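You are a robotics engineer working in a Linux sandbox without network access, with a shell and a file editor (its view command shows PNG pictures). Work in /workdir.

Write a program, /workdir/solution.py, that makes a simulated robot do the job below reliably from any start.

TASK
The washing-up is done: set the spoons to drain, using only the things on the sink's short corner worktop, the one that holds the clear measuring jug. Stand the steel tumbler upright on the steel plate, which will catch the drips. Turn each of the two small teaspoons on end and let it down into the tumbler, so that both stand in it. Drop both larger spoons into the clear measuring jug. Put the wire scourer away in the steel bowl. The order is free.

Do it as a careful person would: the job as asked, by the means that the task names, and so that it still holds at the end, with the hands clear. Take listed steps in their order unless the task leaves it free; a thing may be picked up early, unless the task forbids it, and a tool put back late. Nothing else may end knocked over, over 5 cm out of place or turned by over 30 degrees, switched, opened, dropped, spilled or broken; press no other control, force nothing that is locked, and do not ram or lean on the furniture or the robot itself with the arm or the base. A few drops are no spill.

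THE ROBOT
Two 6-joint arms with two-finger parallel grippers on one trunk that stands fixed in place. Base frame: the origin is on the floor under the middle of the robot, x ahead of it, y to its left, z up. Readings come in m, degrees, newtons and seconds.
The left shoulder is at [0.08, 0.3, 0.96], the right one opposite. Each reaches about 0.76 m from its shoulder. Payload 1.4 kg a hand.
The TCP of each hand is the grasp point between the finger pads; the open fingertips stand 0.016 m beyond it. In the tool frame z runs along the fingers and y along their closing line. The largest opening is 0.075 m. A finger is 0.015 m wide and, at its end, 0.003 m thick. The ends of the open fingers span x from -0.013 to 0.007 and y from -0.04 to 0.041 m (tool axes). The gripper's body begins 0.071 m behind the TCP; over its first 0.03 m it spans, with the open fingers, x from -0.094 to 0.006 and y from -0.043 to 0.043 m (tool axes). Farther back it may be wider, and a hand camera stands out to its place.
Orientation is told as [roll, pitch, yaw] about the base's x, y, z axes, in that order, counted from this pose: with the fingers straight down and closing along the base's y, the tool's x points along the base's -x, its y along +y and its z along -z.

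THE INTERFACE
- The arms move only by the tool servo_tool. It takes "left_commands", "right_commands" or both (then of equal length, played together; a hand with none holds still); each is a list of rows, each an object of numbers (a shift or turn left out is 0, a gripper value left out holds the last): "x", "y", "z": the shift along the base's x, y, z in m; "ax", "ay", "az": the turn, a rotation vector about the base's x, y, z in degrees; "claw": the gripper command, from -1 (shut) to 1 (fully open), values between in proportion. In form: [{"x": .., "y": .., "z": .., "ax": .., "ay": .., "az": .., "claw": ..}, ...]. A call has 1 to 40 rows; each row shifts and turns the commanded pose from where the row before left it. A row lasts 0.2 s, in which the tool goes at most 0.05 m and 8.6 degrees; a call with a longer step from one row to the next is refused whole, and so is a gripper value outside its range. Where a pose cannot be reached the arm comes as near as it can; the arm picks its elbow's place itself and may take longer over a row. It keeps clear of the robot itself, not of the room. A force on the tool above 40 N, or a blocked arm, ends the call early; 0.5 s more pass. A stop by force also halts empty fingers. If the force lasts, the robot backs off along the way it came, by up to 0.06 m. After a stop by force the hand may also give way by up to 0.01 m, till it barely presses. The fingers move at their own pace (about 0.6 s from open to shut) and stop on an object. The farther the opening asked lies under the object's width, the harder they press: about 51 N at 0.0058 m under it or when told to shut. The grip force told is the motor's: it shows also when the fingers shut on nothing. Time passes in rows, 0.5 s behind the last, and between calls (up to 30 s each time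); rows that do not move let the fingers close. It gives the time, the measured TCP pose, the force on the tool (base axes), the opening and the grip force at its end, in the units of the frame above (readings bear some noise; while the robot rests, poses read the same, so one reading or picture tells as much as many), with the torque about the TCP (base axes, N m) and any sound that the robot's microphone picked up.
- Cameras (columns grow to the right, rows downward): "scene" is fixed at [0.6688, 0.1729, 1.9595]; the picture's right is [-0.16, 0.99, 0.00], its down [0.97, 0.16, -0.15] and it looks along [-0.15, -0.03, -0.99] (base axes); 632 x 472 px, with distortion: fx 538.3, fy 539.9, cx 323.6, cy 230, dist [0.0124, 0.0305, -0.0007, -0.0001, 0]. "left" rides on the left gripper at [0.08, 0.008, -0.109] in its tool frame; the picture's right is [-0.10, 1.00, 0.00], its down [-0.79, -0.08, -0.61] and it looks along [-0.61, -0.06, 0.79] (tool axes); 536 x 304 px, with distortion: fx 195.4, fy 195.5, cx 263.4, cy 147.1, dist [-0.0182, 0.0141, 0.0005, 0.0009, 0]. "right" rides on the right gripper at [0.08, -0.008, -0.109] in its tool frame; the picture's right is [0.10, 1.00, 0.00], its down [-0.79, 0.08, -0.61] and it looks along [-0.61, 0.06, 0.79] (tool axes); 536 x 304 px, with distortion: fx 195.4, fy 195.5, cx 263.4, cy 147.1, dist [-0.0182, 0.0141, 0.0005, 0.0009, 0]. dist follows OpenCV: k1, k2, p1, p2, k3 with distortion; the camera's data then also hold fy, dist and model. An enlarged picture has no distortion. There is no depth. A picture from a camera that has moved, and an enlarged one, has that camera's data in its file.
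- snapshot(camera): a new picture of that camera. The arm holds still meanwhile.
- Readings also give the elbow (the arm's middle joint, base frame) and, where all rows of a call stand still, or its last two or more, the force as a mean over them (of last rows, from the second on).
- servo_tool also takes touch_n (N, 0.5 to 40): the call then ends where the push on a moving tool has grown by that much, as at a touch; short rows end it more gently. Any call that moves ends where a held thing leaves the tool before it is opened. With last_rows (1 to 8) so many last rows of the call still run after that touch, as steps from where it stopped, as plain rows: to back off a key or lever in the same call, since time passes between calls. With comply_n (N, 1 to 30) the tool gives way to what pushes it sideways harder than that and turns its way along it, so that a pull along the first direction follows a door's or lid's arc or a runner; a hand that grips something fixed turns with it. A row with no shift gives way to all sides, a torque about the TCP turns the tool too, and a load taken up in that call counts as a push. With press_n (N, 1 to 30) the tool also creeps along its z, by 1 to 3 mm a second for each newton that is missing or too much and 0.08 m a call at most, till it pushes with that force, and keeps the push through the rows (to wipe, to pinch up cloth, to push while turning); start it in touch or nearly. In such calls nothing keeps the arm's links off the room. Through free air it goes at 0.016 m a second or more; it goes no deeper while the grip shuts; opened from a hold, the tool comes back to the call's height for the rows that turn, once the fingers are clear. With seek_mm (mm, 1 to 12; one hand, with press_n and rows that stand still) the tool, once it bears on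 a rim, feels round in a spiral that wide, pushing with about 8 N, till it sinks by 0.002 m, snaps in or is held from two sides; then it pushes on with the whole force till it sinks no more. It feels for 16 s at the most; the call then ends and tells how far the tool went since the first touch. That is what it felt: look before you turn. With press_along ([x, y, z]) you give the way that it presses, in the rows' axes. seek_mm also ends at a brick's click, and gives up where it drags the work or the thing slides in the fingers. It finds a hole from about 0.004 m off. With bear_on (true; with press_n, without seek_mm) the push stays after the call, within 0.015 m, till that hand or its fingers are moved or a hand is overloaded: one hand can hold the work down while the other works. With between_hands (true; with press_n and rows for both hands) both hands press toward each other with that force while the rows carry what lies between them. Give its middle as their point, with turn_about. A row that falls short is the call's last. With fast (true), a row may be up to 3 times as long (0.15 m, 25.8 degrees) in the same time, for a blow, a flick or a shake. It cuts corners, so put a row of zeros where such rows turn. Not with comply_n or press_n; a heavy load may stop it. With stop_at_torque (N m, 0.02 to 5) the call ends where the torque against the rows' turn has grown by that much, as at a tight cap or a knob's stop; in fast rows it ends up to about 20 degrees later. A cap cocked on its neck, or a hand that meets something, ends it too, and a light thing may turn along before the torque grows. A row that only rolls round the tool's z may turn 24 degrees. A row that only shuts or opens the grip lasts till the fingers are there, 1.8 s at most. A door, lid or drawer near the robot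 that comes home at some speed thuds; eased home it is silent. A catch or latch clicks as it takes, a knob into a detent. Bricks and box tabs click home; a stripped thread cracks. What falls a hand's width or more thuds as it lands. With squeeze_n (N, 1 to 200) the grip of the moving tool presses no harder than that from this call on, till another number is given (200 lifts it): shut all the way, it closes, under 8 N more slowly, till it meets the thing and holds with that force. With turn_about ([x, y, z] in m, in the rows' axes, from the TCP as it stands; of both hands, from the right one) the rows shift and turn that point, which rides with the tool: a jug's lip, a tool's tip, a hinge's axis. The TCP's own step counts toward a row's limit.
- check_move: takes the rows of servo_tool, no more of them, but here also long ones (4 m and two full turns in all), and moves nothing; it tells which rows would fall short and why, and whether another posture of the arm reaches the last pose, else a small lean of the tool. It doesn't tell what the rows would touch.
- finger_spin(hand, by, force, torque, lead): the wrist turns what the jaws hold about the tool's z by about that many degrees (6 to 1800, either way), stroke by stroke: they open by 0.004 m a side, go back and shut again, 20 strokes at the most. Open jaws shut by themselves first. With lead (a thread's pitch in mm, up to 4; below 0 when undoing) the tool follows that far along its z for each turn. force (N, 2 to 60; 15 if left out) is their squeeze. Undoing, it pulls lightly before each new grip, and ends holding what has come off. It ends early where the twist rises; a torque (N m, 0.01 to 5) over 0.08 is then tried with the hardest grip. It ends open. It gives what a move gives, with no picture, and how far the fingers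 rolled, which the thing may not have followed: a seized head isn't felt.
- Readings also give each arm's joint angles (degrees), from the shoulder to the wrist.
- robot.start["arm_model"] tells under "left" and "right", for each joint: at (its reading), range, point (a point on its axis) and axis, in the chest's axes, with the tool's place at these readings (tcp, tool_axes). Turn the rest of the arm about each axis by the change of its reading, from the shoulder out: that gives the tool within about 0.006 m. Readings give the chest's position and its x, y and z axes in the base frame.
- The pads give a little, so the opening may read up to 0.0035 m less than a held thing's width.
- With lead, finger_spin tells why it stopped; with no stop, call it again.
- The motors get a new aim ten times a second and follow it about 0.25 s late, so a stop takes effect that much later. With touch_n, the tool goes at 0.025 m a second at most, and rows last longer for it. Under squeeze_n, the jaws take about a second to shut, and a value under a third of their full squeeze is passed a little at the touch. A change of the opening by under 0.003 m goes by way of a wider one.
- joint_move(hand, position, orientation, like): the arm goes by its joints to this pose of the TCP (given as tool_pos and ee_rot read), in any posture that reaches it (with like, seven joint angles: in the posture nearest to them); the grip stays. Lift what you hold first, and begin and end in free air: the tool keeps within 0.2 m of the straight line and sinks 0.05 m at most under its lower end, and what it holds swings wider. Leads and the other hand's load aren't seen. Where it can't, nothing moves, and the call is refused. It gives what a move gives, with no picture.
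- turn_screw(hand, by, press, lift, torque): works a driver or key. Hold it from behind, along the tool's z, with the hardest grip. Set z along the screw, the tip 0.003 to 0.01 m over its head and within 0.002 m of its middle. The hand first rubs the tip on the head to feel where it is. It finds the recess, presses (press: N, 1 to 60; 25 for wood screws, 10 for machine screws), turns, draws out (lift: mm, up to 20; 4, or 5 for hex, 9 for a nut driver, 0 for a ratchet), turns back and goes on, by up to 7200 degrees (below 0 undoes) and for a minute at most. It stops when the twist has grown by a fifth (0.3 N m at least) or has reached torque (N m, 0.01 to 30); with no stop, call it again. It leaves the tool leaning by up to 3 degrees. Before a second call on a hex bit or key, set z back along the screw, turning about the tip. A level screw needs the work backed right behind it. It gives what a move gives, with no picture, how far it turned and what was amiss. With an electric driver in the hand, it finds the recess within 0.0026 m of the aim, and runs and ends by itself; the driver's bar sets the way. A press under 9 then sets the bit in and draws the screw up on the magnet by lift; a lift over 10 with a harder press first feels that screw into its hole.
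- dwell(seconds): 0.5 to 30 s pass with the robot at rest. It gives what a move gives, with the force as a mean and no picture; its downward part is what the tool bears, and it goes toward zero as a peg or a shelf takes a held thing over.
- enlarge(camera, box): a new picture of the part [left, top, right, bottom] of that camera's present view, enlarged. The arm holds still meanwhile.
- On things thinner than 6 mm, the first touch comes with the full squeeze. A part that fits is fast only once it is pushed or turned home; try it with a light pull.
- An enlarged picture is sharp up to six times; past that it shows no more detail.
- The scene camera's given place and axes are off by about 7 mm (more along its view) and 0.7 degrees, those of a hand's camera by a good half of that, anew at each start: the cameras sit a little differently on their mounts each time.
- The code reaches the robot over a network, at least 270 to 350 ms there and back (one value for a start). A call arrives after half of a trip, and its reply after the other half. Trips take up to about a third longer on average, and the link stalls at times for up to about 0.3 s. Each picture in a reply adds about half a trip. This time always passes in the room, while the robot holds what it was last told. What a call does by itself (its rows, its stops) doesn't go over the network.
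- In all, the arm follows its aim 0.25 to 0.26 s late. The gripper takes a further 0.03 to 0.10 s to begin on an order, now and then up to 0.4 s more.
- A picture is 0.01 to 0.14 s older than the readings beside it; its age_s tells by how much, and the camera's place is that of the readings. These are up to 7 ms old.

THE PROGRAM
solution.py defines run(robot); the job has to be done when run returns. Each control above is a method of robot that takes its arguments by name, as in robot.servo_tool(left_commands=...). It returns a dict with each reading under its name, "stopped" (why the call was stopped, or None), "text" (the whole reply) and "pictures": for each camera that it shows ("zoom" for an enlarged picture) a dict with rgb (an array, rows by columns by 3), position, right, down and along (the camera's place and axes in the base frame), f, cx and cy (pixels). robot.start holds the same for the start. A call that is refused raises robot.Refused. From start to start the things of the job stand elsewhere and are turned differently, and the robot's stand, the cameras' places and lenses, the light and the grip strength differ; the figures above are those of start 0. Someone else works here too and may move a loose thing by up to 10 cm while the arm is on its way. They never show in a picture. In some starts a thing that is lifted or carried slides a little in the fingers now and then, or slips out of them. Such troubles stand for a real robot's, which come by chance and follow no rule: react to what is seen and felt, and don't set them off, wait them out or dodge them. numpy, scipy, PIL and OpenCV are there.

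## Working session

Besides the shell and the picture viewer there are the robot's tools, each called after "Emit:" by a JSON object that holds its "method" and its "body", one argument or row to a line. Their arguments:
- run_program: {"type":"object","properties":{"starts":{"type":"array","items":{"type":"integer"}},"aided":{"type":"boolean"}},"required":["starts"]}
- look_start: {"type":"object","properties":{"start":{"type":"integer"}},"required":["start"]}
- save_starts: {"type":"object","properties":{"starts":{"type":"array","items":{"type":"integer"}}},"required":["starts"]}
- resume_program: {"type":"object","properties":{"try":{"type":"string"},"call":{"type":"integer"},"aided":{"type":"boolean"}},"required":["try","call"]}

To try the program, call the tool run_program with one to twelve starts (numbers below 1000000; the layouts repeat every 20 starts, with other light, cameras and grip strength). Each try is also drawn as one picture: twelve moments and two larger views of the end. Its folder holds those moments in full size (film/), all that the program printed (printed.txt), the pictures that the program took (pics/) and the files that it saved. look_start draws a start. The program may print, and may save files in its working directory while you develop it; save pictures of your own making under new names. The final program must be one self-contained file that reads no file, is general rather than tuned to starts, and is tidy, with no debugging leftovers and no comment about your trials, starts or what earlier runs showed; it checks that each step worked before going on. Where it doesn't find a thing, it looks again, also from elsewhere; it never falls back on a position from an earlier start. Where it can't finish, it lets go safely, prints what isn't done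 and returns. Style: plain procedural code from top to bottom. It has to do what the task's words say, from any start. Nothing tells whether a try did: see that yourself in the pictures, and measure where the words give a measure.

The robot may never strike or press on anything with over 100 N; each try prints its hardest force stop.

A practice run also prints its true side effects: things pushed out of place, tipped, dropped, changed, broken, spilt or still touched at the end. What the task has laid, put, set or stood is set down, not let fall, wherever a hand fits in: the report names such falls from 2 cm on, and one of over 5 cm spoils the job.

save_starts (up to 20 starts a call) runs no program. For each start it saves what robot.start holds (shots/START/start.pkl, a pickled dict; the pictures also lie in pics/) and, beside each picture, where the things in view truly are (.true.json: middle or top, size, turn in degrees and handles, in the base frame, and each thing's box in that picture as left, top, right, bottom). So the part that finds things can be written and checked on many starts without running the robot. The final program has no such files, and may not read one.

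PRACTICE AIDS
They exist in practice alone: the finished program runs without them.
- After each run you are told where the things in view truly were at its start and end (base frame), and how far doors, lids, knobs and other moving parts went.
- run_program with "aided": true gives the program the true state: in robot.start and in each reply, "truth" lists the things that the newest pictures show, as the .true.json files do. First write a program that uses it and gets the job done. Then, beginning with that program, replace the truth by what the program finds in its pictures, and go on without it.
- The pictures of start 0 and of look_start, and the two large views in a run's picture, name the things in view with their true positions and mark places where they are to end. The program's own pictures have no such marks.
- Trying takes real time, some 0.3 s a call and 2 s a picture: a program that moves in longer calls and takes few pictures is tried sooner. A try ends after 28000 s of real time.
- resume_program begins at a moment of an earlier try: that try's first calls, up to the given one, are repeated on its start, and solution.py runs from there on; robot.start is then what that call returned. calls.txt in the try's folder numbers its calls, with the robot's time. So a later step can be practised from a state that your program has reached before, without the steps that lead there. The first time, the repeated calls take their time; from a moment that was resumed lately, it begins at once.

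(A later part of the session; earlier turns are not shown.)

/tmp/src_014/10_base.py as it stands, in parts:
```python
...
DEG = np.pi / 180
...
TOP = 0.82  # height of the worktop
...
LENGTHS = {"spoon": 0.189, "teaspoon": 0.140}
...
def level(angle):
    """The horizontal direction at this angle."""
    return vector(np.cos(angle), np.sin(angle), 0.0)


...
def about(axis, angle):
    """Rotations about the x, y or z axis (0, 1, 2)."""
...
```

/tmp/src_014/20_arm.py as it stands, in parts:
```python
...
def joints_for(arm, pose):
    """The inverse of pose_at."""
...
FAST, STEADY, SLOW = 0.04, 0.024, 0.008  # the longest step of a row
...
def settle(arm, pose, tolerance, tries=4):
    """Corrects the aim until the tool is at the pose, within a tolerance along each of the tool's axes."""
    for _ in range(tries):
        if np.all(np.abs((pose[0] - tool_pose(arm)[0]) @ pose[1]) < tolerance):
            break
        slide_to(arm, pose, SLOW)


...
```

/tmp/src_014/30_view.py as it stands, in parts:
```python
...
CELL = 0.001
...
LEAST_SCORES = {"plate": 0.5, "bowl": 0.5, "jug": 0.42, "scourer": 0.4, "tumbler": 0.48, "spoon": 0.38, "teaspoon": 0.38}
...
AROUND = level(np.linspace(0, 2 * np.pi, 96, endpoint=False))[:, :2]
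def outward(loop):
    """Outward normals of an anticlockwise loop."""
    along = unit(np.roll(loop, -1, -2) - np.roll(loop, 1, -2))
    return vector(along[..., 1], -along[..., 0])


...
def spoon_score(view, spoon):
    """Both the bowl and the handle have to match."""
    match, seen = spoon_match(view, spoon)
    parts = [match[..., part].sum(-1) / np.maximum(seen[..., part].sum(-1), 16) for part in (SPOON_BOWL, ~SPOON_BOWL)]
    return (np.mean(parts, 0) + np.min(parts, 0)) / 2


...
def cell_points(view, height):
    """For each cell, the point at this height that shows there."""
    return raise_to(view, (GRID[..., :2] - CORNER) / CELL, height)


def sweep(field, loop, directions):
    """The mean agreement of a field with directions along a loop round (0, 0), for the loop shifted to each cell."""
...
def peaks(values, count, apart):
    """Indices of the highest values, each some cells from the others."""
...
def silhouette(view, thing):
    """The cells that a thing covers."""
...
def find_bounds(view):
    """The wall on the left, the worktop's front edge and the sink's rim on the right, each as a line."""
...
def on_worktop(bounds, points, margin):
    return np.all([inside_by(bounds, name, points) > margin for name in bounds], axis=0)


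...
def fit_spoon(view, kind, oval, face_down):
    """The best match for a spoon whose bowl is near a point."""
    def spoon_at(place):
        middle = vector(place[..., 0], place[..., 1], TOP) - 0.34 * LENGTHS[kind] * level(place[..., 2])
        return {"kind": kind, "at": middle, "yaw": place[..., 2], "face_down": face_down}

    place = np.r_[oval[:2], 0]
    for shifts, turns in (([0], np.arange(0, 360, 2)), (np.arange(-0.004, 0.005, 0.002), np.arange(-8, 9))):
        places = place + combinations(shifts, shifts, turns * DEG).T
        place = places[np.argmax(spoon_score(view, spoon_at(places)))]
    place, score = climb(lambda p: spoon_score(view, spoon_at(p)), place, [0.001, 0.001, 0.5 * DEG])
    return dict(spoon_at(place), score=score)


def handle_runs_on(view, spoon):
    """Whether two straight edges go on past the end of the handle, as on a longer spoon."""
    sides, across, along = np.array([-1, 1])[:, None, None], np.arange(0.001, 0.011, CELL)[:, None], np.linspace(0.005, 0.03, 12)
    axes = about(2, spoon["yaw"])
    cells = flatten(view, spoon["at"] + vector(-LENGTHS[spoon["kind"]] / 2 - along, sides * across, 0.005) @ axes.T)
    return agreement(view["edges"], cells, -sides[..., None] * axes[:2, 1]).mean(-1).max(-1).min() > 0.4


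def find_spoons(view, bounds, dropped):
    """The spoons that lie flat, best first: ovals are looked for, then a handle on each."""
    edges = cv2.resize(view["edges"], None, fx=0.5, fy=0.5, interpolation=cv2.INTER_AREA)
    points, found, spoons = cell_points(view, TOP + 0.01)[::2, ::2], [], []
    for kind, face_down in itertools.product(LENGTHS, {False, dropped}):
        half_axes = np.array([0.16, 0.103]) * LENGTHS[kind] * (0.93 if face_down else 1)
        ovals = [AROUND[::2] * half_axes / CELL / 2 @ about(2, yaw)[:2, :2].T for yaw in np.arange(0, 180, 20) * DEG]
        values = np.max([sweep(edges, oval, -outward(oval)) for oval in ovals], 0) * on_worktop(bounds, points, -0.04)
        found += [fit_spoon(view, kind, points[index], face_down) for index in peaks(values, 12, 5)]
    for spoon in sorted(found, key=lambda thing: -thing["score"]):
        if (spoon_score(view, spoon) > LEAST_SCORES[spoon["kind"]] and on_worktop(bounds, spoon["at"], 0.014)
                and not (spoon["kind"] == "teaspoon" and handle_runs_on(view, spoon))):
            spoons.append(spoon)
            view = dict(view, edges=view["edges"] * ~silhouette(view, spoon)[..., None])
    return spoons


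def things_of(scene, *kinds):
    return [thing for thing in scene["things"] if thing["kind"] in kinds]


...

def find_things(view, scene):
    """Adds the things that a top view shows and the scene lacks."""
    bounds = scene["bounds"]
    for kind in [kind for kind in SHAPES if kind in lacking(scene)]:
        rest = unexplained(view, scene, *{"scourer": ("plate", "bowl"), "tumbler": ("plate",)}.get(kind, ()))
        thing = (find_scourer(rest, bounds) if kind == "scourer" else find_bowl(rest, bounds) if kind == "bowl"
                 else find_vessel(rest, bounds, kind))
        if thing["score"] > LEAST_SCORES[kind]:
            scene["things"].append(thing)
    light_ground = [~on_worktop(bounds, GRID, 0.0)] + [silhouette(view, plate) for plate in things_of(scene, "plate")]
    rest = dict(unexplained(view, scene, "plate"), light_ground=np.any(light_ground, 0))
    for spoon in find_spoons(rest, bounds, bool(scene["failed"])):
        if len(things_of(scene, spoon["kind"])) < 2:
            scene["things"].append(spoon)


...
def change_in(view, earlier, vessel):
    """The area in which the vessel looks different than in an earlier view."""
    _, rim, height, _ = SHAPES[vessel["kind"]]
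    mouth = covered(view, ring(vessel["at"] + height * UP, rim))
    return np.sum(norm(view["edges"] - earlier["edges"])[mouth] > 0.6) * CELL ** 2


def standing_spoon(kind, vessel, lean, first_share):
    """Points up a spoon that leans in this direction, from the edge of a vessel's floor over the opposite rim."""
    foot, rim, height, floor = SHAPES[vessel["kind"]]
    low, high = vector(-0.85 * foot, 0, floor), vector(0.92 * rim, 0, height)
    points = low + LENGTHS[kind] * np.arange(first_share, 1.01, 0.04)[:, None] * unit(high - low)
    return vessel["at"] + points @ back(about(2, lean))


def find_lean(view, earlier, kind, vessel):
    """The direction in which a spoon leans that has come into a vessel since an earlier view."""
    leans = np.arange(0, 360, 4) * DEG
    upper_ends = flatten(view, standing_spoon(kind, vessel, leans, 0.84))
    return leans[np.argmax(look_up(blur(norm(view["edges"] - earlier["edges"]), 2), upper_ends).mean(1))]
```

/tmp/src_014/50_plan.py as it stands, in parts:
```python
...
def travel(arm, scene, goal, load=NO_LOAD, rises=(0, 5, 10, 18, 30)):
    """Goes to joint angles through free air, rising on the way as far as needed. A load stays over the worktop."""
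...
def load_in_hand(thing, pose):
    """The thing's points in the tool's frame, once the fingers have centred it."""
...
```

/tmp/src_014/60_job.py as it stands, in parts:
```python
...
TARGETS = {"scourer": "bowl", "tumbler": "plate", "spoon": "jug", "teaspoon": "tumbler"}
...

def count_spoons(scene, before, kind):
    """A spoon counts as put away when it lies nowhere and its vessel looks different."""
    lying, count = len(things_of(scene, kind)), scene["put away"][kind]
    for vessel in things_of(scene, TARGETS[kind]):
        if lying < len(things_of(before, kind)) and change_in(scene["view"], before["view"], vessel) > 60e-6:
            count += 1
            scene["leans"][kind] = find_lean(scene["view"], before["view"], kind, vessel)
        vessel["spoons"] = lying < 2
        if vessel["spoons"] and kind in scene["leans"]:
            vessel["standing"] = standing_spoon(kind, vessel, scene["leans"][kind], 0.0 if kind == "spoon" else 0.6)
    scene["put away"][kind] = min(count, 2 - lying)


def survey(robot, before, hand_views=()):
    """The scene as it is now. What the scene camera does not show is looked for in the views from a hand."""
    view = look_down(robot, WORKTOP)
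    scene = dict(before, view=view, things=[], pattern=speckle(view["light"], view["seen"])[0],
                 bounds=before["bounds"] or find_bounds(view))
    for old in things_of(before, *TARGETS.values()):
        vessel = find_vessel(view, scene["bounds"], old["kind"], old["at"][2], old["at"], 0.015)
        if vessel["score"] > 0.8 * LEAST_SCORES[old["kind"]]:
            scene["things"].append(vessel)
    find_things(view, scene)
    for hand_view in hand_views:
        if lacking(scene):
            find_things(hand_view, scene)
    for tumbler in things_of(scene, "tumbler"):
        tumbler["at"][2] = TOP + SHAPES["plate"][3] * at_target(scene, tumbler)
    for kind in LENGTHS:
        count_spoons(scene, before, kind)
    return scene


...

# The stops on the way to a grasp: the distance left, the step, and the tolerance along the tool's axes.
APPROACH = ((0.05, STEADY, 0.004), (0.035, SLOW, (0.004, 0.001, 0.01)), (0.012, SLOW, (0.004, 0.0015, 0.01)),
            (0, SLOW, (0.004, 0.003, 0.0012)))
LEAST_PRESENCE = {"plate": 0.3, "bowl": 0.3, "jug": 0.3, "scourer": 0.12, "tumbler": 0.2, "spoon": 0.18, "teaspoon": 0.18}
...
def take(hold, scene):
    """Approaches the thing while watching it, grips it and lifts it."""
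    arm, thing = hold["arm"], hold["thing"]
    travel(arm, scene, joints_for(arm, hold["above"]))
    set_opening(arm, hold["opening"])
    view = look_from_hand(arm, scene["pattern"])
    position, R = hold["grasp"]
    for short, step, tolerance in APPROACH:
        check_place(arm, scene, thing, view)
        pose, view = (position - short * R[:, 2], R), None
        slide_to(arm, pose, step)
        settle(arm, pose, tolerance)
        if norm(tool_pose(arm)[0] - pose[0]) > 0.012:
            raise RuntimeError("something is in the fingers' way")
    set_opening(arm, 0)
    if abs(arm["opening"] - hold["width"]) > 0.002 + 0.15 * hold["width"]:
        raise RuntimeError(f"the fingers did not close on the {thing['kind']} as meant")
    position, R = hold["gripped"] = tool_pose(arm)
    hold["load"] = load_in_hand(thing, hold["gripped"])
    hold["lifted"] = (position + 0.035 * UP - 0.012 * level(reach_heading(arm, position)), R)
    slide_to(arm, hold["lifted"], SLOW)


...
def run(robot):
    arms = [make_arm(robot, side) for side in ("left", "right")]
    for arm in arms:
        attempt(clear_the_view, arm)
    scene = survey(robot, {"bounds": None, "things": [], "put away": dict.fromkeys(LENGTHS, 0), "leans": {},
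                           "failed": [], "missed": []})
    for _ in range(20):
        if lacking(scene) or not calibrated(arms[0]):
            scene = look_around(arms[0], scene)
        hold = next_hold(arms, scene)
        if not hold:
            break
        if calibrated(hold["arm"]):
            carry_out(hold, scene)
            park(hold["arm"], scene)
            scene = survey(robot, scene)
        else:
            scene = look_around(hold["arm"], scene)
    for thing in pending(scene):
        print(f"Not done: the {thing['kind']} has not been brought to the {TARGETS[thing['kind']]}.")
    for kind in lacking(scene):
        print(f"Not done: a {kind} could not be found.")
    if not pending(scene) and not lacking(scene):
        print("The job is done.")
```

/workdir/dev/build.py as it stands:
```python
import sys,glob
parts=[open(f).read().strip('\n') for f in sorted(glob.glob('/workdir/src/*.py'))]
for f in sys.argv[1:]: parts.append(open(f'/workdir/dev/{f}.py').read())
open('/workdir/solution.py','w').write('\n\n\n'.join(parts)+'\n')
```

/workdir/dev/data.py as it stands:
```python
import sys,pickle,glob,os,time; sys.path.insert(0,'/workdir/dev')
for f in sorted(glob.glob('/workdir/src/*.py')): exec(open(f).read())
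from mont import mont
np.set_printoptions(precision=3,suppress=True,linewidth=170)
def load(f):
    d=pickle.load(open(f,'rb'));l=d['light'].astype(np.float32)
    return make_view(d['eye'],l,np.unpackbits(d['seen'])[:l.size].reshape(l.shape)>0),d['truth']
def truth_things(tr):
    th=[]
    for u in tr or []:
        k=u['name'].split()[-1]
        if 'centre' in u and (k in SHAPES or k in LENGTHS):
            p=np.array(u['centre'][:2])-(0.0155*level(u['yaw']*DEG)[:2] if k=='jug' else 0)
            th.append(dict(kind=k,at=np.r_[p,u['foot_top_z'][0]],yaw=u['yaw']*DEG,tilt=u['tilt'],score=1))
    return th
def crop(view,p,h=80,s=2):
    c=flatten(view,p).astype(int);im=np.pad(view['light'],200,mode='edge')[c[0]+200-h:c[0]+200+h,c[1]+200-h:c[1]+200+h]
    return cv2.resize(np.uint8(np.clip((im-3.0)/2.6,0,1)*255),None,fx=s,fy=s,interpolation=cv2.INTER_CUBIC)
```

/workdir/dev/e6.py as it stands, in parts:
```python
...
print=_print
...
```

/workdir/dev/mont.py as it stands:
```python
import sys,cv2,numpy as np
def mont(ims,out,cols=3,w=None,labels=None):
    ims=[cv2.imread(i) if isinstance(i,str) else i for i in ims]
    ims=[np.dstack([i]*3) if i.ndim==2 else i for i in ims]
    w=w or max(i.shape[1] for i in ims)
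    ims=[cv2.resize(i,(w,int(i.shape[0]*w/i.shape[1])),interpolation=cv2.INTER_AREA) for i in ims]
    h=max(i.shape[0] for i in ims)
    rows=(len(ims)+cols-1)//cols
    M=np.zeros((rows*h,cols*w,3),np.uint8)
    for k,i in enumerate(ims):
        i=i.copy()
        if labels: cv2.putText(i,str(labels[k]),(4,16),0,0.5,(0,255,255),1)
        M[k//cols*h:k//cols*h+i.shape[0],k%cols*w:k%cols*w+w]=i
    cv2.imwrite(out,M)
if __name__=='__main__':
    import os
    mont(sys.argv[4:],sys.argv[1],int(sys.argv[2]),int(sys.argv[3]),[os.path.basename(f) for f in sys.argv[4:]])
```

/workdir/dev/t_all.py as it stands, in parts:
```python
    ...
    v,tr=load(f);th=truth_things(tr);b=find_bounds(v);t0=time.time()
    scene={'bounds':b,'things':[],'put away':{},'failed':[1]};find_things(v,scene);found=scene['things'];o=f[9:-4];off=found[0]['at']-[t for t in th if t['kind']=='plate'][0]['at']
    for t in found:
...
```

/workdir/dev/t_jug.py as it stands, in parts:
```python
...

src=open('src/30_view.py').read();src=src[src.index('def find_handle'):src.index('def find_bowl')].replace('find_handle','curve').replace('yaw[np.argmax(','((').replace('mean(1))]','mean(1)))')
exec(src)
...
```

```bash
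cd /workdir; python3 - <<'EOF'
p='src/30_view.py';s=open(p).read()
s=s.replace('''    for shifts, turns in (([0], np.arange(0, 360, 2)), (np.arange(-0.004, 0.005, 0.002), np.arange(-8, 9))):''',
'''    for shifts, turns in (([-0.001, 0.001], np.arange(360)), (np.arange(-0.004, 0.005, 0.002), np.arange(-8, 9))):''',1)
a=s.index('def find_spoons');b=s.index('def things_of')
s=s[:a]+'''def find_spoons(view, bounds, earlier, dropped):
    """The spoons that lie flat, best first: ovals are looked for, then a handle on each.

    The places of earlier spoons are tried as well. A spoon that was dropped may lie face down.
    """
    def merit(spoon):
        return spoon_score(view, spoon) * (spoon["kind"] == "spoon" or not handle_runs_on(view, spoon))

    edges = cv2.resize(view["edges"], None, fx=0.5, fy=0.5, interpolation=cv2.INTER_AREA)
    points, found, spoons = cell_points(view, TOP + 0.01)[::2, ::2], [], []
    for kind, face_down in itertools.product(LENGTHS, {False, dropped}):
        half_axes = np.array([0.16, 0.103]) * LENGTHS[kind] * (0.93 if face_down else 1)
        ovals = [AROUND[::2] * half_axes / CELL / 2 @ about(2, yaw)[:2, :2].T for yaw in np.arange(0, 180, 20) * DEG]
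        values = np.max([sweep(edges, oval, -outward(oval)) for oval in ovals], 0) * on_worktop(bounds, points, -0.04)
        places = [points[index] for index in peaks(values, 12, 5)]
        places += [old["at"] + 0.34 * LENGTHS[kind] * level(old["yaw"]) for old in earlier if old["kind"] == kind]
        found += [fit_spoon(view, kind, place, face_down) for place in places]
    found = [spoon for spoon in found if on_worktop(bounds, spoon["at"], 0.014)]
    while found := [spoon for spoon in found if spoon_score(view, spoon) > LEAST_SCORES[spoon["kind"]]]:
        best = max(found, key=merit)
        if merit(best) == 0:
            break
        spoons.append(best)
        view = dict(view, edges=view["edges"] * ~silhouette(view, best)[..., None])
    return spoons


'''+s[b:]
s=s.replace('''def find_things(view, scene):
    """Adds the things that a top view shows and the scene lacks."""''','''def find_things(view, scene, earlier):
    """Adds the things that a top view shows and the scene lacks."""''',1)
s=s.replace('''    for spoon in find_spoons(rest, bounds, bool(scene["failed"])):''','''    for spoon in find_spoons(rest, bounds, earlier, any("lifted" in hold for hold in scene["failed"])):''',1)
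open(p,'w').write(s)

p='src/60_job.py';s=open(p).read()
a=s.index('def count_spoons');b=s.index('def survey')
s=s[:a]+'''def count_spoons(scene, before, kind):
    """A spoon counts as put away when it has just been carried, lies nowhere, and its vessel looks different."""
    lying, count = len(things_of(scene, kind)), scene["put away"][kind]
    for vessel in things_of(scene, TARGETS[kind]):
        if before["carried"] == kind and lying < len(things_of(before, kind)):
            count += int(change_in(scene["view"], before["view"], vessel) > 60e-6)
            scene["leans"][kind] = find_lean(scene["view"], before["view"], kind, vessel)
        vessel["spoons"] = lying < 2 and kind in scene["leans"]
        if vessel["spoons"]:
            vessel["standing"] = standing_spoon(kind, vessel, scene["leans"][kind], 0.0 if kind == "spoon" else 0.6)
    scene["put away"][kind] = min(count, 2 - lying)


'''+s[b:]
s=s.replace('''    scene = dict(before, view=view, things=[], pattern=''','''    scene = dict(before, view=view, things=[], carried=None, pattern=''',1)
s=s.replace('''    find_things(view, scene)
''','''    find_things(view, scene, before["things"])
''',1).replace('''            find_things(hand_view, scene)''','''            find_things(hand_view, scene, before["things"])''',1)
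s=s.replace('''# The stops on the way to a grasp: the distance left, the step, and the tolerance along the tool's axes.
APPROACH = ((0.05, STEADY, 0.004), (0.035, SLOW, (0.004, 0.001, 0.01)), (0.012, SLOW, (0.004, 0.0015, 0.01)),
            (0, SLOW, (0.004, 0.003, 0.0012)))''','''# The stops on the way to a grasp: the distance left, the step, the tolerance along the tool's axes, and the
# most corrections. There are few at the last stop, where the fingertips may touch the worktop.
APPROACH = ((0.05, STEADY, 0.004, 4), (0.035, SLOW, (0.004, 0.001, 0.01), 4), (0.012, SLOW, (0.004, 0.0015, 0.01), 4),
            (0, SLOW, (0.004, 0.003, 0.0012), 2))''',1)
s=s.replace('for short, step, tolerance in APPROACH:','for short, step, tolerance, tries in APPROACH:').replace('settle(arm, pose, tolerance)','settle(arm, pose, tolerance, tries)')
s=s.replace('''    arm, thing = hold["arm"], hold["thing"]
    travel(arm, scene, joints_for(arm, hold["above"]))''','''    arm, thing = hold["arm"], hold["thing"]
    thing["spoons"] = False  # the usual berth round spoons in a vessel can't be kept when the vessel is gripped
    travel(arm, scene, joints_for(arm, hold["above"]))''',1)
s=s.replace('''    hold["load"] = load_in_hand(thing, hold["gripped"])
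''','''    hold["load"], scene["carried"] = load_in_hand(thing, hold["gripped"]), thing["kind"]
''',1)
s=s.replace('''"leans": {},
                           "failed": [], "missed": []})''','''"leans": {},
                           "carried": None, "failed": [], "missed": []})''',1)
open(p,'w').write(s)
EOF
diff -r /tmp/src_014 src | head -150; sed -i "s/'failed':\[1\]};find_things(v,scene)/'failed':[{'lifted':1}]};find_things(v,scene,[])/" dev/t_all.py
```

```text
diff -r /tmp/src_014/30_view.py src/30_view.py
320c320
<     for shifts, turns in (([0], np.arange(0, 360, 2)), (np.arange(-0.004, 0.005, 0.002), np.arange(-8, 9))):
---
>     for shifts, turns in (([-0.001, 0.001], np.arange(360)), (np.arange(-0.004, 0.005, 0.002), np.arange(-8, 9))):
335,336c335,342
< def find_spoons(view, bounds, dropped):
<     """The spoons that lie flat, best first: ovals are looked for, then a handle on each."""
---
> def find_spoons(view, bounds, earlier, dropped):
>     """The spoons that lie flat, best first: ovals are looked for, then a handle on each.
> 
>     The places of earlier spoons are tried as well. A spoon that was dropped may lie face down.
>     """
>     def merit(spoon):
>         return spoon_score(view, spoon) * (spoon["kind"] == "spoon" or not handle_runs_on(view, spoon))
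> 
343,348c349,358
<         found += [fit_spoon(view, kind, points[index], face_down) for index in peaks(values, 12, 5)]
<     for spoon in sorted(found, key=lambda thing: -thing["score"]):
<         if (spoon_score(view, spoon) > LEAST_SCORES[spoon["kind"]] and on_worktop(bounds, spoon["at"], 0.014)
<                 and not (spoon["kind"] == "teaspoon" and handle_runs_on(view, spoon))):
<             spoons.append(spoon)
<             view = dict(view, edges=view["edges"] * ~silhouette(view, spoon)[..., None])
---
>         places = [points[index] for index in peaks(values, 12, 5)]
>         places += [old["at"] + 0.34 * LENGTHS[kind] * level(old["yaw"]) for old in earlier if old["kind"] == kind]
>         found += [fit_spoon(view, kind, place, face_down) for place in places]
>     found = [spoon for spoon in found if on_worktop(bounds, spoon["at"], 0.014)]
>     while found := [spoon for spoon in found if spoon_score(view, spoon) > LEAST_SCORES[spoon["kind"]]]:
>         best = max(found, key=merit)
>         if merit(best) == 0:
>             break
>         spoons.append(best)
>         view = dict(view, edges=view["edges"] * ~silhouette(view, best)[..., None])
372c382
< def find_things(view, scene):
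---
> def find_things(view, scene, earlier):
383c393
<     for spoon in find_spoons(rest, bounds, bool(scene["failed"])):
---
>     for spoon in find_spoons(rest, bounds, earlier, any("lifted" in hold for hold in scene["failed"])):
diff -r /tmp/src_014/60_job.py src/60_job.py
50c50
<     """A spoon counts as put away when it lies nowhere and its vessel looks different."""
---
>     """A spoon counts as put away when it has just been carried, lies nowhere, and its vessel looks different."""
53,54c53,54
<         if lying < len(things_of(before, kind)) and change_in(scene["view"], before["view"], vessel) > 60e-6:
<             count += 1
---
>         if before["carried"] == kind and lying < len(things_of(before, kind)):
>             count += int(change_in(scene["view"], before["view"], vessel) > 60e-6)
56,57c56,57
<         vessel["spoons"] = lying < 2
<         if vessel["spoons"] and kind in scene["leans"]:
---
>         vessel["spoons"] = lying < 2 and kind in scene["leans"]
>         if vessel["spoons"]:
65c65
<     scene = dict(before, view=view, things=[], pattern=speckle(view["light"], view["seen"])[0],
---
>     scene = dict(before, view=view, things=[], carried=None, pattern=speckle(view["light"], view["seen"])[0],
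71c71
<     find_things(view, scene)
---
>     find_things(view, scene, before["things"])
74c74
<             find_things(hand_view, scene)
---
>             find_things(hand_view, scene, before["things"])
100,102c100,103
< # The stops on the way to a grasp: the distance left, the step, and the tolerance along the tool's axes.
< APPROACH = ((0.05, STEADY, 0.004), (0.035, SLOW, (0.004, 0.001, 0.01)), (0.012, SLOW, (0.004, 0.0015, 0.01)),
<             (0, SLOW, (0.004, 0.003, 0.0012)))
---
> # The stops on the way to a grasp: the distance left, the step, the tolerance along the tool's axes, and the
> # most corrections. There are few at the last stop, where the fingertips may touch the worktop.
> APPROACH = ((0.05, STEADY, 0.004, 4), (0.035, SLOW, (0.004, 0.001, 0.01), 4), (0.012, SLOW, (0.004, 0.0015, 0.01), 4),
>             (0, SLOW, (0.004, 0.003, 0.0012), 2))
134a136
>     thing["spoons"] = False  # the usual berth round spoons in a vessel can't be kept when the vessel is gripped
139c141
<     for short, step, tolerance in APPROACH:
---
>     for short, step, tolerance, tries in APPROACH:
143c145
<         settle(arm, pose, tolerance)
---
>         settle(arm, pose, tolerance, tries)
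150c152
<     hold["load"] = load_in_hand(thing, hold["gripped"])
---
>     hold["load"], scene["carried"] = load_in_hand(thing, hold["gripped"]), thing["kind"]
243c245
<                            "failed": [], "missed": []})
---
>                            "carried": None, "failed": [], "missed": []})
```

```bash
cd /workdir; export OMP_NUM_THREADS=1 OPENBLAS_NUM_THREADS=1; cat /tmp/old[01].txt | wc -l; tail -3 /tmp/old0.txt; (PART=0 python3 dev/t_all.py > /tmp/new0.txt 2>&1 & PART=1 python3 dev/t_all.py > /tmp/new1.txt 2>&1; wait) ; cat /tmp/new[01].txt | wc -l; tail -3 /tmp/new0.txt
```

```text
168
013_start9_115 pla 0.91 bow 0.89 jug 0.68 tum 0.80 sco 0.46 tea 0.84 spo 0.81 tea 0.73 | lying 3 7.5s
013_start9_203 pla 0.91 bow 0.89 jug 0.68 tum 0.74 sco 0.46 spo 0.81 | lying 1 7.6s
013_start9_263 pla 0.91 bow 0.89 jug 0.69 tum 0.74 sco 0.46 | lying 0 7.1s
Still running in the background as job /tmp/bash_jobs.1000/8de0891f9d43 (pid 5678).
```

```bash
cd /workdir; cat > /tmp/cmp.py <<'EOF'
import re
def rd(n):
    d={}
    for k in '01':
        for l in open(f'/tmp/{n}{k}.txt'):
            if '| lying' in l: d[l.split()[0]]=l.strip()
    return d
o,n=rd('old'),rd('new');print(len(o),len(n))
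sp=lambda l:re.findall(r'(tea|spo) (\d\.\d\d)d?(!\d+)?',l)
T=[]
for k in sorted(o):
    a,b=sp(o[k]),sp(n[k]);ly=int(n[k].split('lying')[1].split()[0]);T.append(float(n[k].split()[-1][:-1]))
    if len(a)!=len(b) or len(b)!=ly or '!' in n[k] or any(abs(float(x[1])-float(y[1]))>0.04 for x,y in zip(a,b)): print('O',o[k]);print('N',n[k])
print(sum(T)/len(T))
EOF
python3 /tmp/cmp.py; tail -5 /tmp/new0.txt
```

```text
168 168
O 009_start2_145 pla 0.91 bow 0.89 jug 0.73 tum 0.73 sco 0.66 tea 0.82 spo 0.77d | lying 1 8.8s
N 009_start2_145 pla 0.91 bow 0.89 jug 0.73 tum 0.73 sco 0.66 tea 0.82 spo 0.77d | lying 1 10.8s
O 011_start19_056 pla 0.92 bow 0.91 jug 0.70 tum 0.89 sco 0.68 tea 0.83 spo 0.82 tea 0.80 spo 0.73d | lying 4 7.7s
N 011_start19_056 pla 0.92 bow 0.91 jug 0.70 tum 0.89 sco 0.68 tea 0.83 spo 0.82 tea 0.80 spo 0.77 | lying 4 10.3s
O 011_start19_096 pla 0.92 bow 0.91 jug 0.70 tum 0.84 sco 0.68 tea 0.83 spo 0.82 tea 0.80 spo 0.73d | lying 4 7.5s
N 011_start19_096 pla 0.92 bow 0.91 jug 0.70 tum 0.84 sco 0.68 tea 0.83 spo 0.82 tea 0.80 spo 0.77 | lying 4 11.0s
O 011_start19_109 pla 0.92 bow 0.91 jug 0.70 tum 0.84 sco 0.68 tea 0.83 tea 0.80 spo 0.78 spo 0.73d | lying 4 7.6s
N 011_start19_109 pla 0.92 bow 0.91 jug 0.70 tum 0.84 sco 0.68 tea 0.83 tea 0.80 spo 0.78 spo 0.77 | lying 4 10.8s
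10.726785714285715
Traceback (most recent call last):
  File "/workdir/dev/t_all.py", line 8, in <module>
    scene={'bounds':b,'things':[],'put away':{},'failed':[{'lifted':1}]};find_things(v,scene,[]);found=scene['things'];o=f[9:-4];off=found[0]['at']-[t for t in th if t['kind']=='plate'][0]['at']
                                                                                                                                                    ~~~~~~~~~~~~~~~~~~~~~~~~~~~~~~~~~~~~~^^^
IndexError: list index out of range
```

```bash
cd /workdir; export OMP_NUM_THREADS=1 OPENBLAS_NUM_THREADS=1; cat > /tmp/r4.py <<'EOF'
exec(open('dev/data.py').read())
for prev,f in ((None,'014_start104_060'),(None,'014_start106_120'),(None,'014_start105_040'),('014_start105_023','014_start105_040')):
    early=[]
    for g in (prev,f):
        if g:
            v,tr=load(f'dev/data/{g}.pkl');scene={'bounds':find_bounds(v),'things':[],'put away':{},'failed':[]};t0=time.time();find_things(v,scene,early);early=scene['things']
    print(f,prev,[(t['kind'],round(t['score'],2)) for t in scene['things'] if t['kind'] in LENGTHS],round(time.time()-t0,1))
EOF
python3 /tmp/r4.py; python3 dev/build.py wrap e6
```

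```text
014_start104_060 None [('teaspoon', 0.83), ('teaspoon', 0.74), ('spoon', 0.73), ('spoon', 0.73)] 6.5
014_start106_120 None [('teaspoon', 0.75), ('spoon', 0.71), ('teaspoon', 0.81)] 6.7
014_start105_040 None [('teaspoon', 0.83), ('spoon', 0.79), ('spoon', 0.73)] 6.7
014_start105_040 014_start105_023 [('teaspoon', 0.83), ('spoon', 0.79), ('spoon', 0.73), ('teaspoon', 0.45)] 7.2
```

Emit:
{"method": "run_program", "body": {
  "starts": [110,111,112,113,114,115,116,117,118,119]
}}

```text
start 110: the program ran to its end; ended at 627 s after 323 calls; force stops 0; side effects: none; picture: runs/015_start110/film.png
truly, at the start (base frame, m): steel tumbler middle [0.383, 0.415, 0.866], turned 131.0 degrees; steel dinner plate middle [0.723, 0.389, 0.83], turned 66.0 degrees; teaspoon middle [0.498, 0.314, 0.827], turned 179.0 degrees; tumbler top [0.383, 0.415, 0.824], turned 131.0 degrees; teaspoon middle [0.45, 0.23, 0.827], turned 0.0 degrees; spoon middle [0.453, 0.152, 0.829], turned -7.0 degrees; measuring jug middle [0.773, 0.137, 0.892], turned -94.0 degrees; spoon middle [0.423, 0.039, 0.829], turned -178.0 degrees; steel scourer middle [0.367, -0.081, 0.837], turned 149.0 degrees; used steel bowl middle [0.654, -0.085, 0.845], turned -173.0 degrees; sink unit cupboard door middle [0.374, 0.218, 0.47], turned to 0.0 degrees (shut 0.0, open 94.0)
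truly, at the end (base frame, m): steel tumbler middle [0.725, 0.389, 0.87], turned 118.0 degrees; steel dinner plate middle [0.723, 0.389, 0.83], turned 66.0 degrees; teaspoon middle [0.731, 0.392, 0.892], turned -168.0 degrees; tumbler top [0.725, 0.389, 0.828], turned 118.0 degrees; teaspoon middle [0.738, 0.39, 0.891], turned 21.0 degrees; spoon middle [0.78, 0.157, 0.905], turned -14.0 degrees; measuring jug middle [0.773, 0.137, 0.892], turned -94.0 degrees; spoon middle [0.777, 0.135, 0.905], turned 160.0 degrees; steel scourer middle [0.663, -0.081, 0.841], turned 131.0 degrees; used steel bowl middle [0.654, -0.085, 0.845], turned -173.0 degrees
truly, parts that move: sink unit cupboard door turns from 0 (shut) to 94 (open) degrees: 0 at the start, 0 to 0 on the way, 0 at the end; tap spout turns from 0 (shut) to 60 (open) degrees: 0 at the start, 0 to 0 on the way, 0 at the end; tap lever turns from 0 (shut) to 40 (open) degrees: 0 at the start, 0 to 0 on the way, 0 at the end
take: the spoon no longer shows where it was
The job is done.

start 111: the program ran to its end; ended at 617 s after 304 calls; force stops 0; side effects: none; picture: runs/015_start111/film.png
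truly, at the start (base frame, m): steel tumbler middle [0.506, 0.458, 0.866], turned -57.0 degrees; steel dinner plate middle [0.735, 0.412, 0.83], turned 20.0 degrees; teaspoon middle [0.45, 0.36, 0.827], turned 0.0 degrees; tumbler top [0.506, 0.458, 0.824], turned -57.0 degrees; teaspoon middle [0.469, 0.297, 0.827], turned 11.0 degrees; spoon middle [0.458, 0.196, 0.829], turned 159.0 degrees; measuring jug middle [0.699, 0.19, 0.892], turned 5.0 degrees; spoon middle [0.4, 0.076, 0.829], turned -179.0 degrees; steel scourer middle [0.477, -0.043, 0.837], turned -47.0 degrees; used steel bowl middle [0.696, 0.0, 0.845], turned -41.0 degrees; sink unit cupboard door middle [0.374, 0.268, 0.47], turned to 0.0 degrees (shut 0.0, open 94.0)
truly, at the end (base frame, m): steel tumbler middle [0.741, 0.412, 0.87], turned -68.0 degrees; steel dinner plate middle [0.735, 0.412, 0.83], turned 20.0 degrees; teaspoon middle [0.759, 0.417, 0.894], turned 6.0 degrees; tumbler top [0.741, 0.412, 0.828], turned -68.0 degrees; teaspoon middle [0.747, 0.413, 0.891], turned 9.0 degrees; spoon middle [0.702, 0.184, 0.907], turned 170.0 degrees; measuring jug middle [0.699, 0.19, 0.892], turned 5.0 degrees; spoon middle [0.694, 0.186, 0.906], turned 175.0 degrees; steel scourer middle [0.706, -0.007, 0.845], turned -34.0 degrees; used steel bowl middle [0.693, 0.0, 0.845], turned -42.0 degrees
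truly, parts that move: sink unit cupboard door turns from 0 (shut) to 94 (open) degrees: 0 at the start, 0 to 0 on the way, 0 at the end; tap spout turns from 0 (shut) to 60 (open) degrees: 0 at the start, 0 to 0 on the way, 0 at the end
take: the spoon no longer shows where it was
The job is done.

start 112: the program ran to its end; ended at 484 s after 258 calls; force stops 0; side effects: none; picture: runs/015_start112/film.png
truly, at the start (base frame, m): steel tumbler middle [0.493, 0.417, 0.866], turned -177.0 degrees; steel dinner plate middle [0.682, 0.424, 0.83], turned -82.0 degrees; teaspoon middle [0.425, 0.34, 0.827], turned -172.0 degrees; teaspoon middle [0.4, 0.28, 0.827], turned 0.0 degrees; spoon middle [0.428, 0.23, 0.829], turned 0.0 degrees; measuring jug middle [0.773, 0.178, 0.892], turned -160.0 degrees; spoon middle [0.375, 0.092, 0.829], turned 138.0 degrees; steel scourer middle [0.432, -0.035, 0.837], turned -90.0 degrees; used steel bowl middle [0.586, 0.122, 0.845], turned -92.0 degrees; plug middle [0.819, -0.207, 0.836], turned -90.0 degrees
truly, at the end (base frame, m): steel tumbler middle [0.684, 0.423, 0.87], turned 178.0 degrees; steel dinner plate middle [0.682, 0.424, 0.83], turned -82.0 degrees; teaspoon middle [0.695, 0.425, 0.892], turned -172.0 degrees; teaspoon middle [0.704, 0.425, 0.894], turned 21.0 degrees; spoon middle [0.796, 0.188, 0.905], turned -17.0 degrees; measuring jug middle [0.773, 0.178, 0.892], turned -160.0 degrees; spoon middle [0.789, 0.172, 0.906], turned 161.0 degrees; steel scourer middle [0.594, 0.119, 0.841], turned -68.0 degrees; used steel bowl middle [0.586, 0.122, 0.845], turned -92.0 degrees
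The job is done.

start 113: the program ran to its end; ended at 553 s after 300 calls; force stops 0; side effects: none; picture: runs/015_start113/film.png
truly, at the start (base frame, m): steel tumbler middle [0.478, 0.547, 0.866], turned -46.0 degrees; steel dinner plate middle [0.657, 0.544, 0.83], turned 88.0 degrees; teaspoon middle [0.325, 0.565, 0.827], turned -163.0 degrees; teaspoon middle [0.376, 0.376, 0.827], turned -13.0 degrees; spoon middle [0.501, 0.296, 0.829], turned 170.0 degrees; measuring jug middle [0.781, 0.28, 0.892], turned -34.0 degrees; spoon middle [0.361, 0.164, 0.829], turned 165.0 degrees; steel scourer middle [0.418, 0.04, 0.837], turned -94.0 degrees; used steel bowl middle [0.566, 0.15, 0.845], turned -63.0 degrees
truly, at the end (base frame, m): steel tumbler middle [0.655, 0.544, 0.87], turned -54.0 degrees; steel dinner plate middle [0.657, 0.544, 0.83], turned 88.0 degrees; teaspoon middle [0.663, 0.542, 0.892], turned -174.0 degrees; teaspoon middle [0.671, 0.547, 0.892], turned 14.0 degrees; spoon middle [0.8, 0.283, 0.913], turned 178.0 degrees; measuring jug middle [0.781, 0.28, 0.892], turned -34.0 degrees; spoon middle [0.779, 0.288, 0.904], turned -166.0 degrees; steel scourer middle [0.569, 0.148, 0.841], turned -69.0 degrees; used steel bowl middle [0.566, 0.15, 0.845], turned -63.0 degrees
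truly, parts that move: tap spout turns from 0 (shut) to 60 (open) degrees: 0 at the start, 0 to 0 on the way, 0 at the end; sink unit cupboard door turns from 0 (shut) to 94 (open) degrees: 0 at the start, 0 to 0 on the way, 0 at the end
take: the scourer no longer shows where it was
The job is done.

start 114: the program ran to its end; ended at 675 s after 341 calls; force stops 0; side effects: none; picture: runs/015_start114/film.png
truly, at the start (base frame, m): steel tumbler middle [0.396, 0.511, 0.866], turned 48.0 degrees; steel dinner plate middle [0.786, 0.432, 0.83], turned 69.0 degrees; teaspoon middle [0.357, 0.382, 0.827], turned -157.0 degrees; tumbler top [0.396, 0.511, 0.824], turned 48.0 degrees; teaspoon middle [0.376, 0.301, 0.827], turned 5.0 degrees; spoon middle [0.428, 0.23, 0.829], turned 0.0 degrees; measuring jug middle [0.693, 0.161, 0.892], turned 2.0 degrees; spoon middle [0.406, 0.157, 0.829], turned -178.0 degrees; steel scourer middle [0.446, 0.047, 0.837], turned -166.0 degrees; used steel bowl middle [0.621, -0.008, 0.845], turned -17.0 degrees; tap spout middle [0.747, -0.36, 1.092], turned to 0.0 degrees (shut 0.0, open 60.0); sink unit cupboard door middle [0.324, 0.268, 0.47], turned to 0.0 degrees (shut 0.0, open 94.0); plug middle [0.819, -0.273, 0.836], turned -90.0 degrees; tap lever middle [0.825, -0.42, 0.892], turned to 0.0 degrees (shut 0.0, open 40.0)
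truly, at the end (base frame, m): steel tumbler middle [0.75, 0.427, 0.87], turned -33.0 degrees; steel dinner plate middle [0.786, 0.432, 0.83], turned 69.0 degrees; teaspoon middle [0.766, 0.43, 0.892], turned -170.0 degrees; teaspoon middle [0.757, 0.427, 0.891], turned 8.0 degrees; spoon middle [0.682, 0.144, 0.907], turned 6.0 degrees; measuring jug middle [0.693, 0.161, 0.892], turned 2.0 degrees; spoon middle [0.702, 0.153, 0.91], turned 166.0 degrees; steel scourer middle [0.63, -0.013, 0.841], turned -167.0 degrees; used steel bowl middle [0.621, -0.008, 0.845], turned -17.0 degrees
truly, parts that move: tap spout turns from 0 (shut) to 60 (open) degrees: 0 at the start, 0 to 0 on the way, 0 at the end; sink unit cupboard door turns from 0 (shut) to 94 (open) degrees: 0 at the start, 0 to 0 on the way, 0 at the end; tap lever turns from 0 (shut) to 40 (open) degrees: 0 at the start, 0 to 0 on the way, 0 at the end
take: the tumbler no longer shows where it was
take: the spoon no longer shows where it was
take: the teaspoon no longer shows where it was
take: the teaspoon no longer shows where it was
The job is done.

start 115: the program ran to its end; ended at 528 s after 268 calls; force stops 0; side effects: none; picture: runs/015_start115/film.png
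truly, at the start (base frame, m): steel tumbler middle [0.405, 0.538, 0.866], turned 126.0 degrees; steel dinner plate middle [0.734, 0.476, 0.83], turned 100.0 degrees; teaspoon middle [0.259, 0.475, 0.827], turned -61.0 degrees; tumbler top [0.405, 0.538, 0.824], turned 126.0 degrees; teaspoon middle [0.35, 0.33, 0.827], turned 0.0 degrees; spoon middle [0.378, 0.28, 0.829], turned 0.0 degrees; measuring jug middle [0.58, 0.251, 0.892], turned -171.0 degrees; spoon middle [0.32, 0.162, 0.829], turned 12.0 degrees; steel scourer middle [0.335, 0.032, 0.837], turned 27.0 degrees; used steel bowl middle [0.549, 0.074, 0.845], turned -115.0 degrees; tap spout middle [0.697, -0.31, 1.092], turned to 0.0 degrees (shut 0.0, open 60.0); tap lever middle [0.775, -0.37, 0.892], turned to 0.0 degrees (shut 0.0, open 40.0); plug middle [0.769, -0.165, 0.836], turned -90.0 degrees
truly, at the end (base frame, m): steel tumbler middle [0.738, 0.477, 0.87], turned 106.0 degrees; steel dinner plate middle [0.734, 0.476, 0.83], turned 100.0 degrees; teaspoon middle [0.758, 0.48, 0.895], turned 34.0 degrees; tumbler top [0.738, 0.477, 0.828], turned 106.0 degrees; teaspoon middle [0.744, 0.48, 0.891], turned 18.0 degrees; spoon middle [0.604, 0.268, 0.905], turned -6.0 degrees; measuring jug middle [0.58, 0.25, 0.892], turned -170.0 degrees; spoon middle [0.603, 0.256, 0.902], turned 4.0 degrees; steel scourer middle [0.548, 0.074, 0.841], turned 47.0 degrees; used steel bowl middle [0.549, 0.074, 0.845], turned -115.0 degrees
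truly, parts that move: tap spout turns from 0 (shut) to 60 (open) degrees: 0 at the start, 0 to 0 on the way, 0 at the end; tap lever turns from 0 (shut) to 40 (open) degrees: 0 at the start, 0 to 0 on the way, 0 at the end
The job is done.

start 116: the program ran to its end; ended at 567 s after 310 calls; force stops 0; side effects: none; picture: runs/015_start116/film.png
truly, at the start (base frame, m): steel tumbler middle [0.472, 0.446, 0.866], turned 0.0 degrees; steel dinner plate middle [0.669, 0.375, 0.83], turned -95.0 degrees; teaspoon middle [0.39, 0.352, 0.827], turned -85.0 degrees; tumbler top [0.472, 0.446, 0.824], turned 0.0 degrees; teaspoon middle [0.45, 0.23, 0.827], turned 0.0 degrees; spoon middle [0.466, 0.159, 0.829], turned -13.0 degrees; measuring jug middle [0.706, 0.107, 0.892], turned -147.0 degrees; spoon middle [0.434, 0.063, 0.829], turned -3.0 degrees; steel scourer middle [0.517, -0.036, 0.837], turned 72.0 degrees; used steel bowl middle [0.692, -0.081, 0.845], turned 171.0 degrees; sink unit cupboard door middle [0.374, 0.218, 0.47], turned to 0.0 degrees (shut 0.0, open 94.0)
truly, at the end (base frame, m): steel tumbler middle [0.671, 0.376, 0.87], turned -52.0 degrees; steel dinner plate middle [0.669, 0.375, 0.83], turned -95.0 degrees; teaspoon middle [0.678, 0.379, 0.891], turned 0.0 degrees; tumbler top [0.671, 0.376, 0.828], turned -52.0 degrees; teaspoon middle [0.69, 0.382, 0.895], turned -6.0 degrees; spoon middle [0.682, 0.07, 0.905], turned -24.0 degrees; measuring jug middle [0.666, 0.064, 0.892], turned -147.0 degrees; spoon middle [0.68, 0.055, 0.908], turned -4.0 degrees; steel scourer middle [0.702, -0.076, 0.843], turned 64.0 degrees; used steel bowl middle [0.692, -0.081, 0.845], turned 171.0 degrees
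truly, parts that move: sink unit cupboard door turns from 0 (shut) to 94 (open) degrees: 0 at the start, 0 to 0 on the way, 0 at the end
The job is done.

start 117: the program ran to its end; ended at 647 s after 338 calls; force stops 0; side effects: none; picture: runs/015_start117/film.png
truly, at the start (base frame, m): steel tumbler middle [0.505, 0.391, 0.866], turned -177.0 degrees; steel dinner plate middle [0.784, 0.38, 0.83], turned 151.0 degrees; teaspoon middle [0.4, 0.416, 0.827], turned -118.0 degrees; tumbler top [0.505, 0.391, 0.824], turned -177.0 degrees; teaspoon middle [0.472, 0.248, 0.827], turned -177.0 degrees; spoon middle [0.478, 0.18, 0.829], turned 0.0 degrees; measuring jug middle [0.768, 0.123, 0.892], turned -178.0 degrees; spoon middle [0.416, 0.096, 0.829], turned -169.0 degrees; steel scourer middle [0.491, -0.053, 0.837], turned 117.0 degrees; used steel bowl middle [0.634, -0.062, 0.845], turned -6.0 degrees; sink unit cupboard door middle [0.374, 0.218, 0.47], turned to 0.0 degrees (shut 0.0, open 94.0)
truly, at the end (base frame, m): steel tumbler middle [0.759, 0.376, 0.87], turned -162.0 degrees; steel dinner plate middle [0.784, 0.38, 0.83], turned 151.0 degrees; teaspoon middle [0.771, 0.377, 0.891], turned -166.0 degrees; tumbler top [0.759, 0.376, 0.828], turned -162.0 degrees; teaspoon middle [0.777, 0.377, 0.892], turned -175.0 degrees; spoon middle [0.789, 0.122, 0.904], turned -37.0 degrees; measuring jug middle [0.769, 0.122, 0.892], turned -178.0 degrees; spoon middle [0.78, 0.11, 0.907], turned 151.0 degrees; steel scourer middle [0.643, -0.057, 0.841], turned 111.0 degrees; used steel bowl middle [0.634, -0.062, 0.845], turned -6.0 degrees
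truly, parts that move: sink unit cupboard door turns from 0 (shut) to 94 (open) degrees: 0 at the start, 0 to 0 on the way, 0 at the end; tap spout turns from 0 (shut) to 60 (open) degrees: 0 at the start, 0 to 0 on the way, 0 at the end
The job is done.

start 118: the program ran to its end; ended at 881 s after 430 calls; force stops 0; side effects: none; picture: runs/015_start118/film.png
truly, at the start (base frame, m): steel tumbler middle [0.491, 0.43, 0.866], turned -171.0 degrees; steel dinner plate middle [0.721, 0.387, 0.83], turned -145.0 degrees; teaspoon middle [0.462, 0.314, 0.827], turned -159.0 degrees; tumbler top [0.491, 0.43, 0.824], turned -171.0 degrees; teaspoon middle [0.45, 0.23, 0.827], turned 0.0 degrees; spoon middle [0.478, 0.18, 0.829], turned 0.0 degrees; measuring jug middle [0.805, 0.123, 0.892], turned -111.0 degrees; spoon middle [0.42, 0.004, 0.829], turned 1.0 degrees; steel scourer middle [0.445, -0.088, 0.837], turned 56.0 degrees; used steel bowl middle [0.617, -0.05, 0.845], turned -116.0 degrees; sink unit cupboard door middle [0.374, 0.218, 0.47], turned to 0.0 degrees (shut 0.0, open 94.0)
truly, at the end (base frame, m): steel tumbler middle [0.721, 0.388, 0.87], turned 170.0 degrees; steel dinner plate middle [0.721, 0.387, 0.83], turned -145.0 degrees; teaspoon middle [0.735, 0.388, 0.89], turned -173.0 degrees; tumbler top [0.721, 0.388, 0.828], turned 170.0 degrees; teaspoon middle [0.727, 0.389, 0.891], turned 12.0 degrees; spoon middle [0.801, 0.123, 0.906], turned 168.0 degrees; measuring jug middle [0.805, 0.123, 0.892], turned -111.0 degrees; spoon middle [0.802, 0.143, 0.902], turned 165.0 degrees; steel scourer middle [0.626, -0.045, 0.841], turned 53.0 degrees; used steel bowl middle [0.617, -0.05, 0.845],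 turned -116.0 degrees
truly, parts that move: sink unit cupboard door turns from 0 (shut) to 94 (open) degrees: 0 at the start, 0 to 0 on the way, 0 at the end; tap spout turns from 0 (shut) to 60 (open) degrees: 0 at the start, 0 to 0 on the way, 0 at the end
take: the scourer no longer shows where it was
take: the left arm stopped: stopped in row 8 (left hand): the held thing left the tool; the commanded pose is now the measured one
put: the load does not go down
put: the load does not go down
The job is done.

start 119: the program ran to its end; ended at 561 s after 285 calls; force stops 0; side effects: steel scourer was let fall 2 cm into its place; picture: runs/015_start119/film.png
truly, at the start (base frame, m): steel tumbler middle [0.502, 0.507, 0.866], turned 87.0 degrees; steel dinner plate middle [0.737, 0.373, 0.83], turned 87.0 degrees; teaspoon middle [0.485, 0.405, 0.827], turned 166.0 degrees; tumbler top [0.502, 0.507, 0.824], turned 87.0 degrees; teaspoon middle [0.435, 0.286, 0.827], turned 6.0 degrees; spoon middle [0.478, 0.23, 0.829], turned 0.0 degrees; measuring jug middle [0.705, 0.19, 0.892], turned 0.0 degrees; spoon middle [0.487, 0.151, 0.829], turned 175.0 degrees; steel scourer middle [0.51, 0.049, 0.837], turned -99.0 degrees; used steel bowl middle [0.718, 0.025, 0.845], turned 61.0 degrees; sink unit cupboard door middle [0.374, 0.268, 0.47], turned to 0.0 degrees (shut 0.0, open 94.0)
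truly, at the end (base frame, m): steel tumbler middle [0.743, 0.371, 0.87], turned 11.0 degrees; steel dinner plate middle [0.737, 0.373, 0.83], turned 87.0 degrees; teaspoon middle [0.761, 0.375, 0.892], turned -174.0 degrees; tumbler top [0.743, 0.371, 0.828], turned 11.0 degrees; teaspoon middle [0.75, 0.372, 0.891], turned 4.0 degrees; spoon middle [0.699, 0.205, 0.907], turned -19.0 degrees; measuring jug middle [0.705, 0.19, 0.892], turned 0.0 degrees; spoon middle [0.708, 0.187, 0.908], turned 175.0 degrees; steel scourer middle [0.708, 0.03, 0.841], turned -76.0 degrees; used steel bowl middle [0.717, 0.027, 0.845], turned 63.0 degrees
truly, parts that move: sink unit cupboard door turns from 0 (shut) to 94 (open) degrees: 0 at the start, 0 to 0 on the way, 0 at the end; tap spout turns from 0 (shut) to 60 (open) degrees: 0 at the start, 0 to 0 on the way, 0 at the end
The job is done.
```

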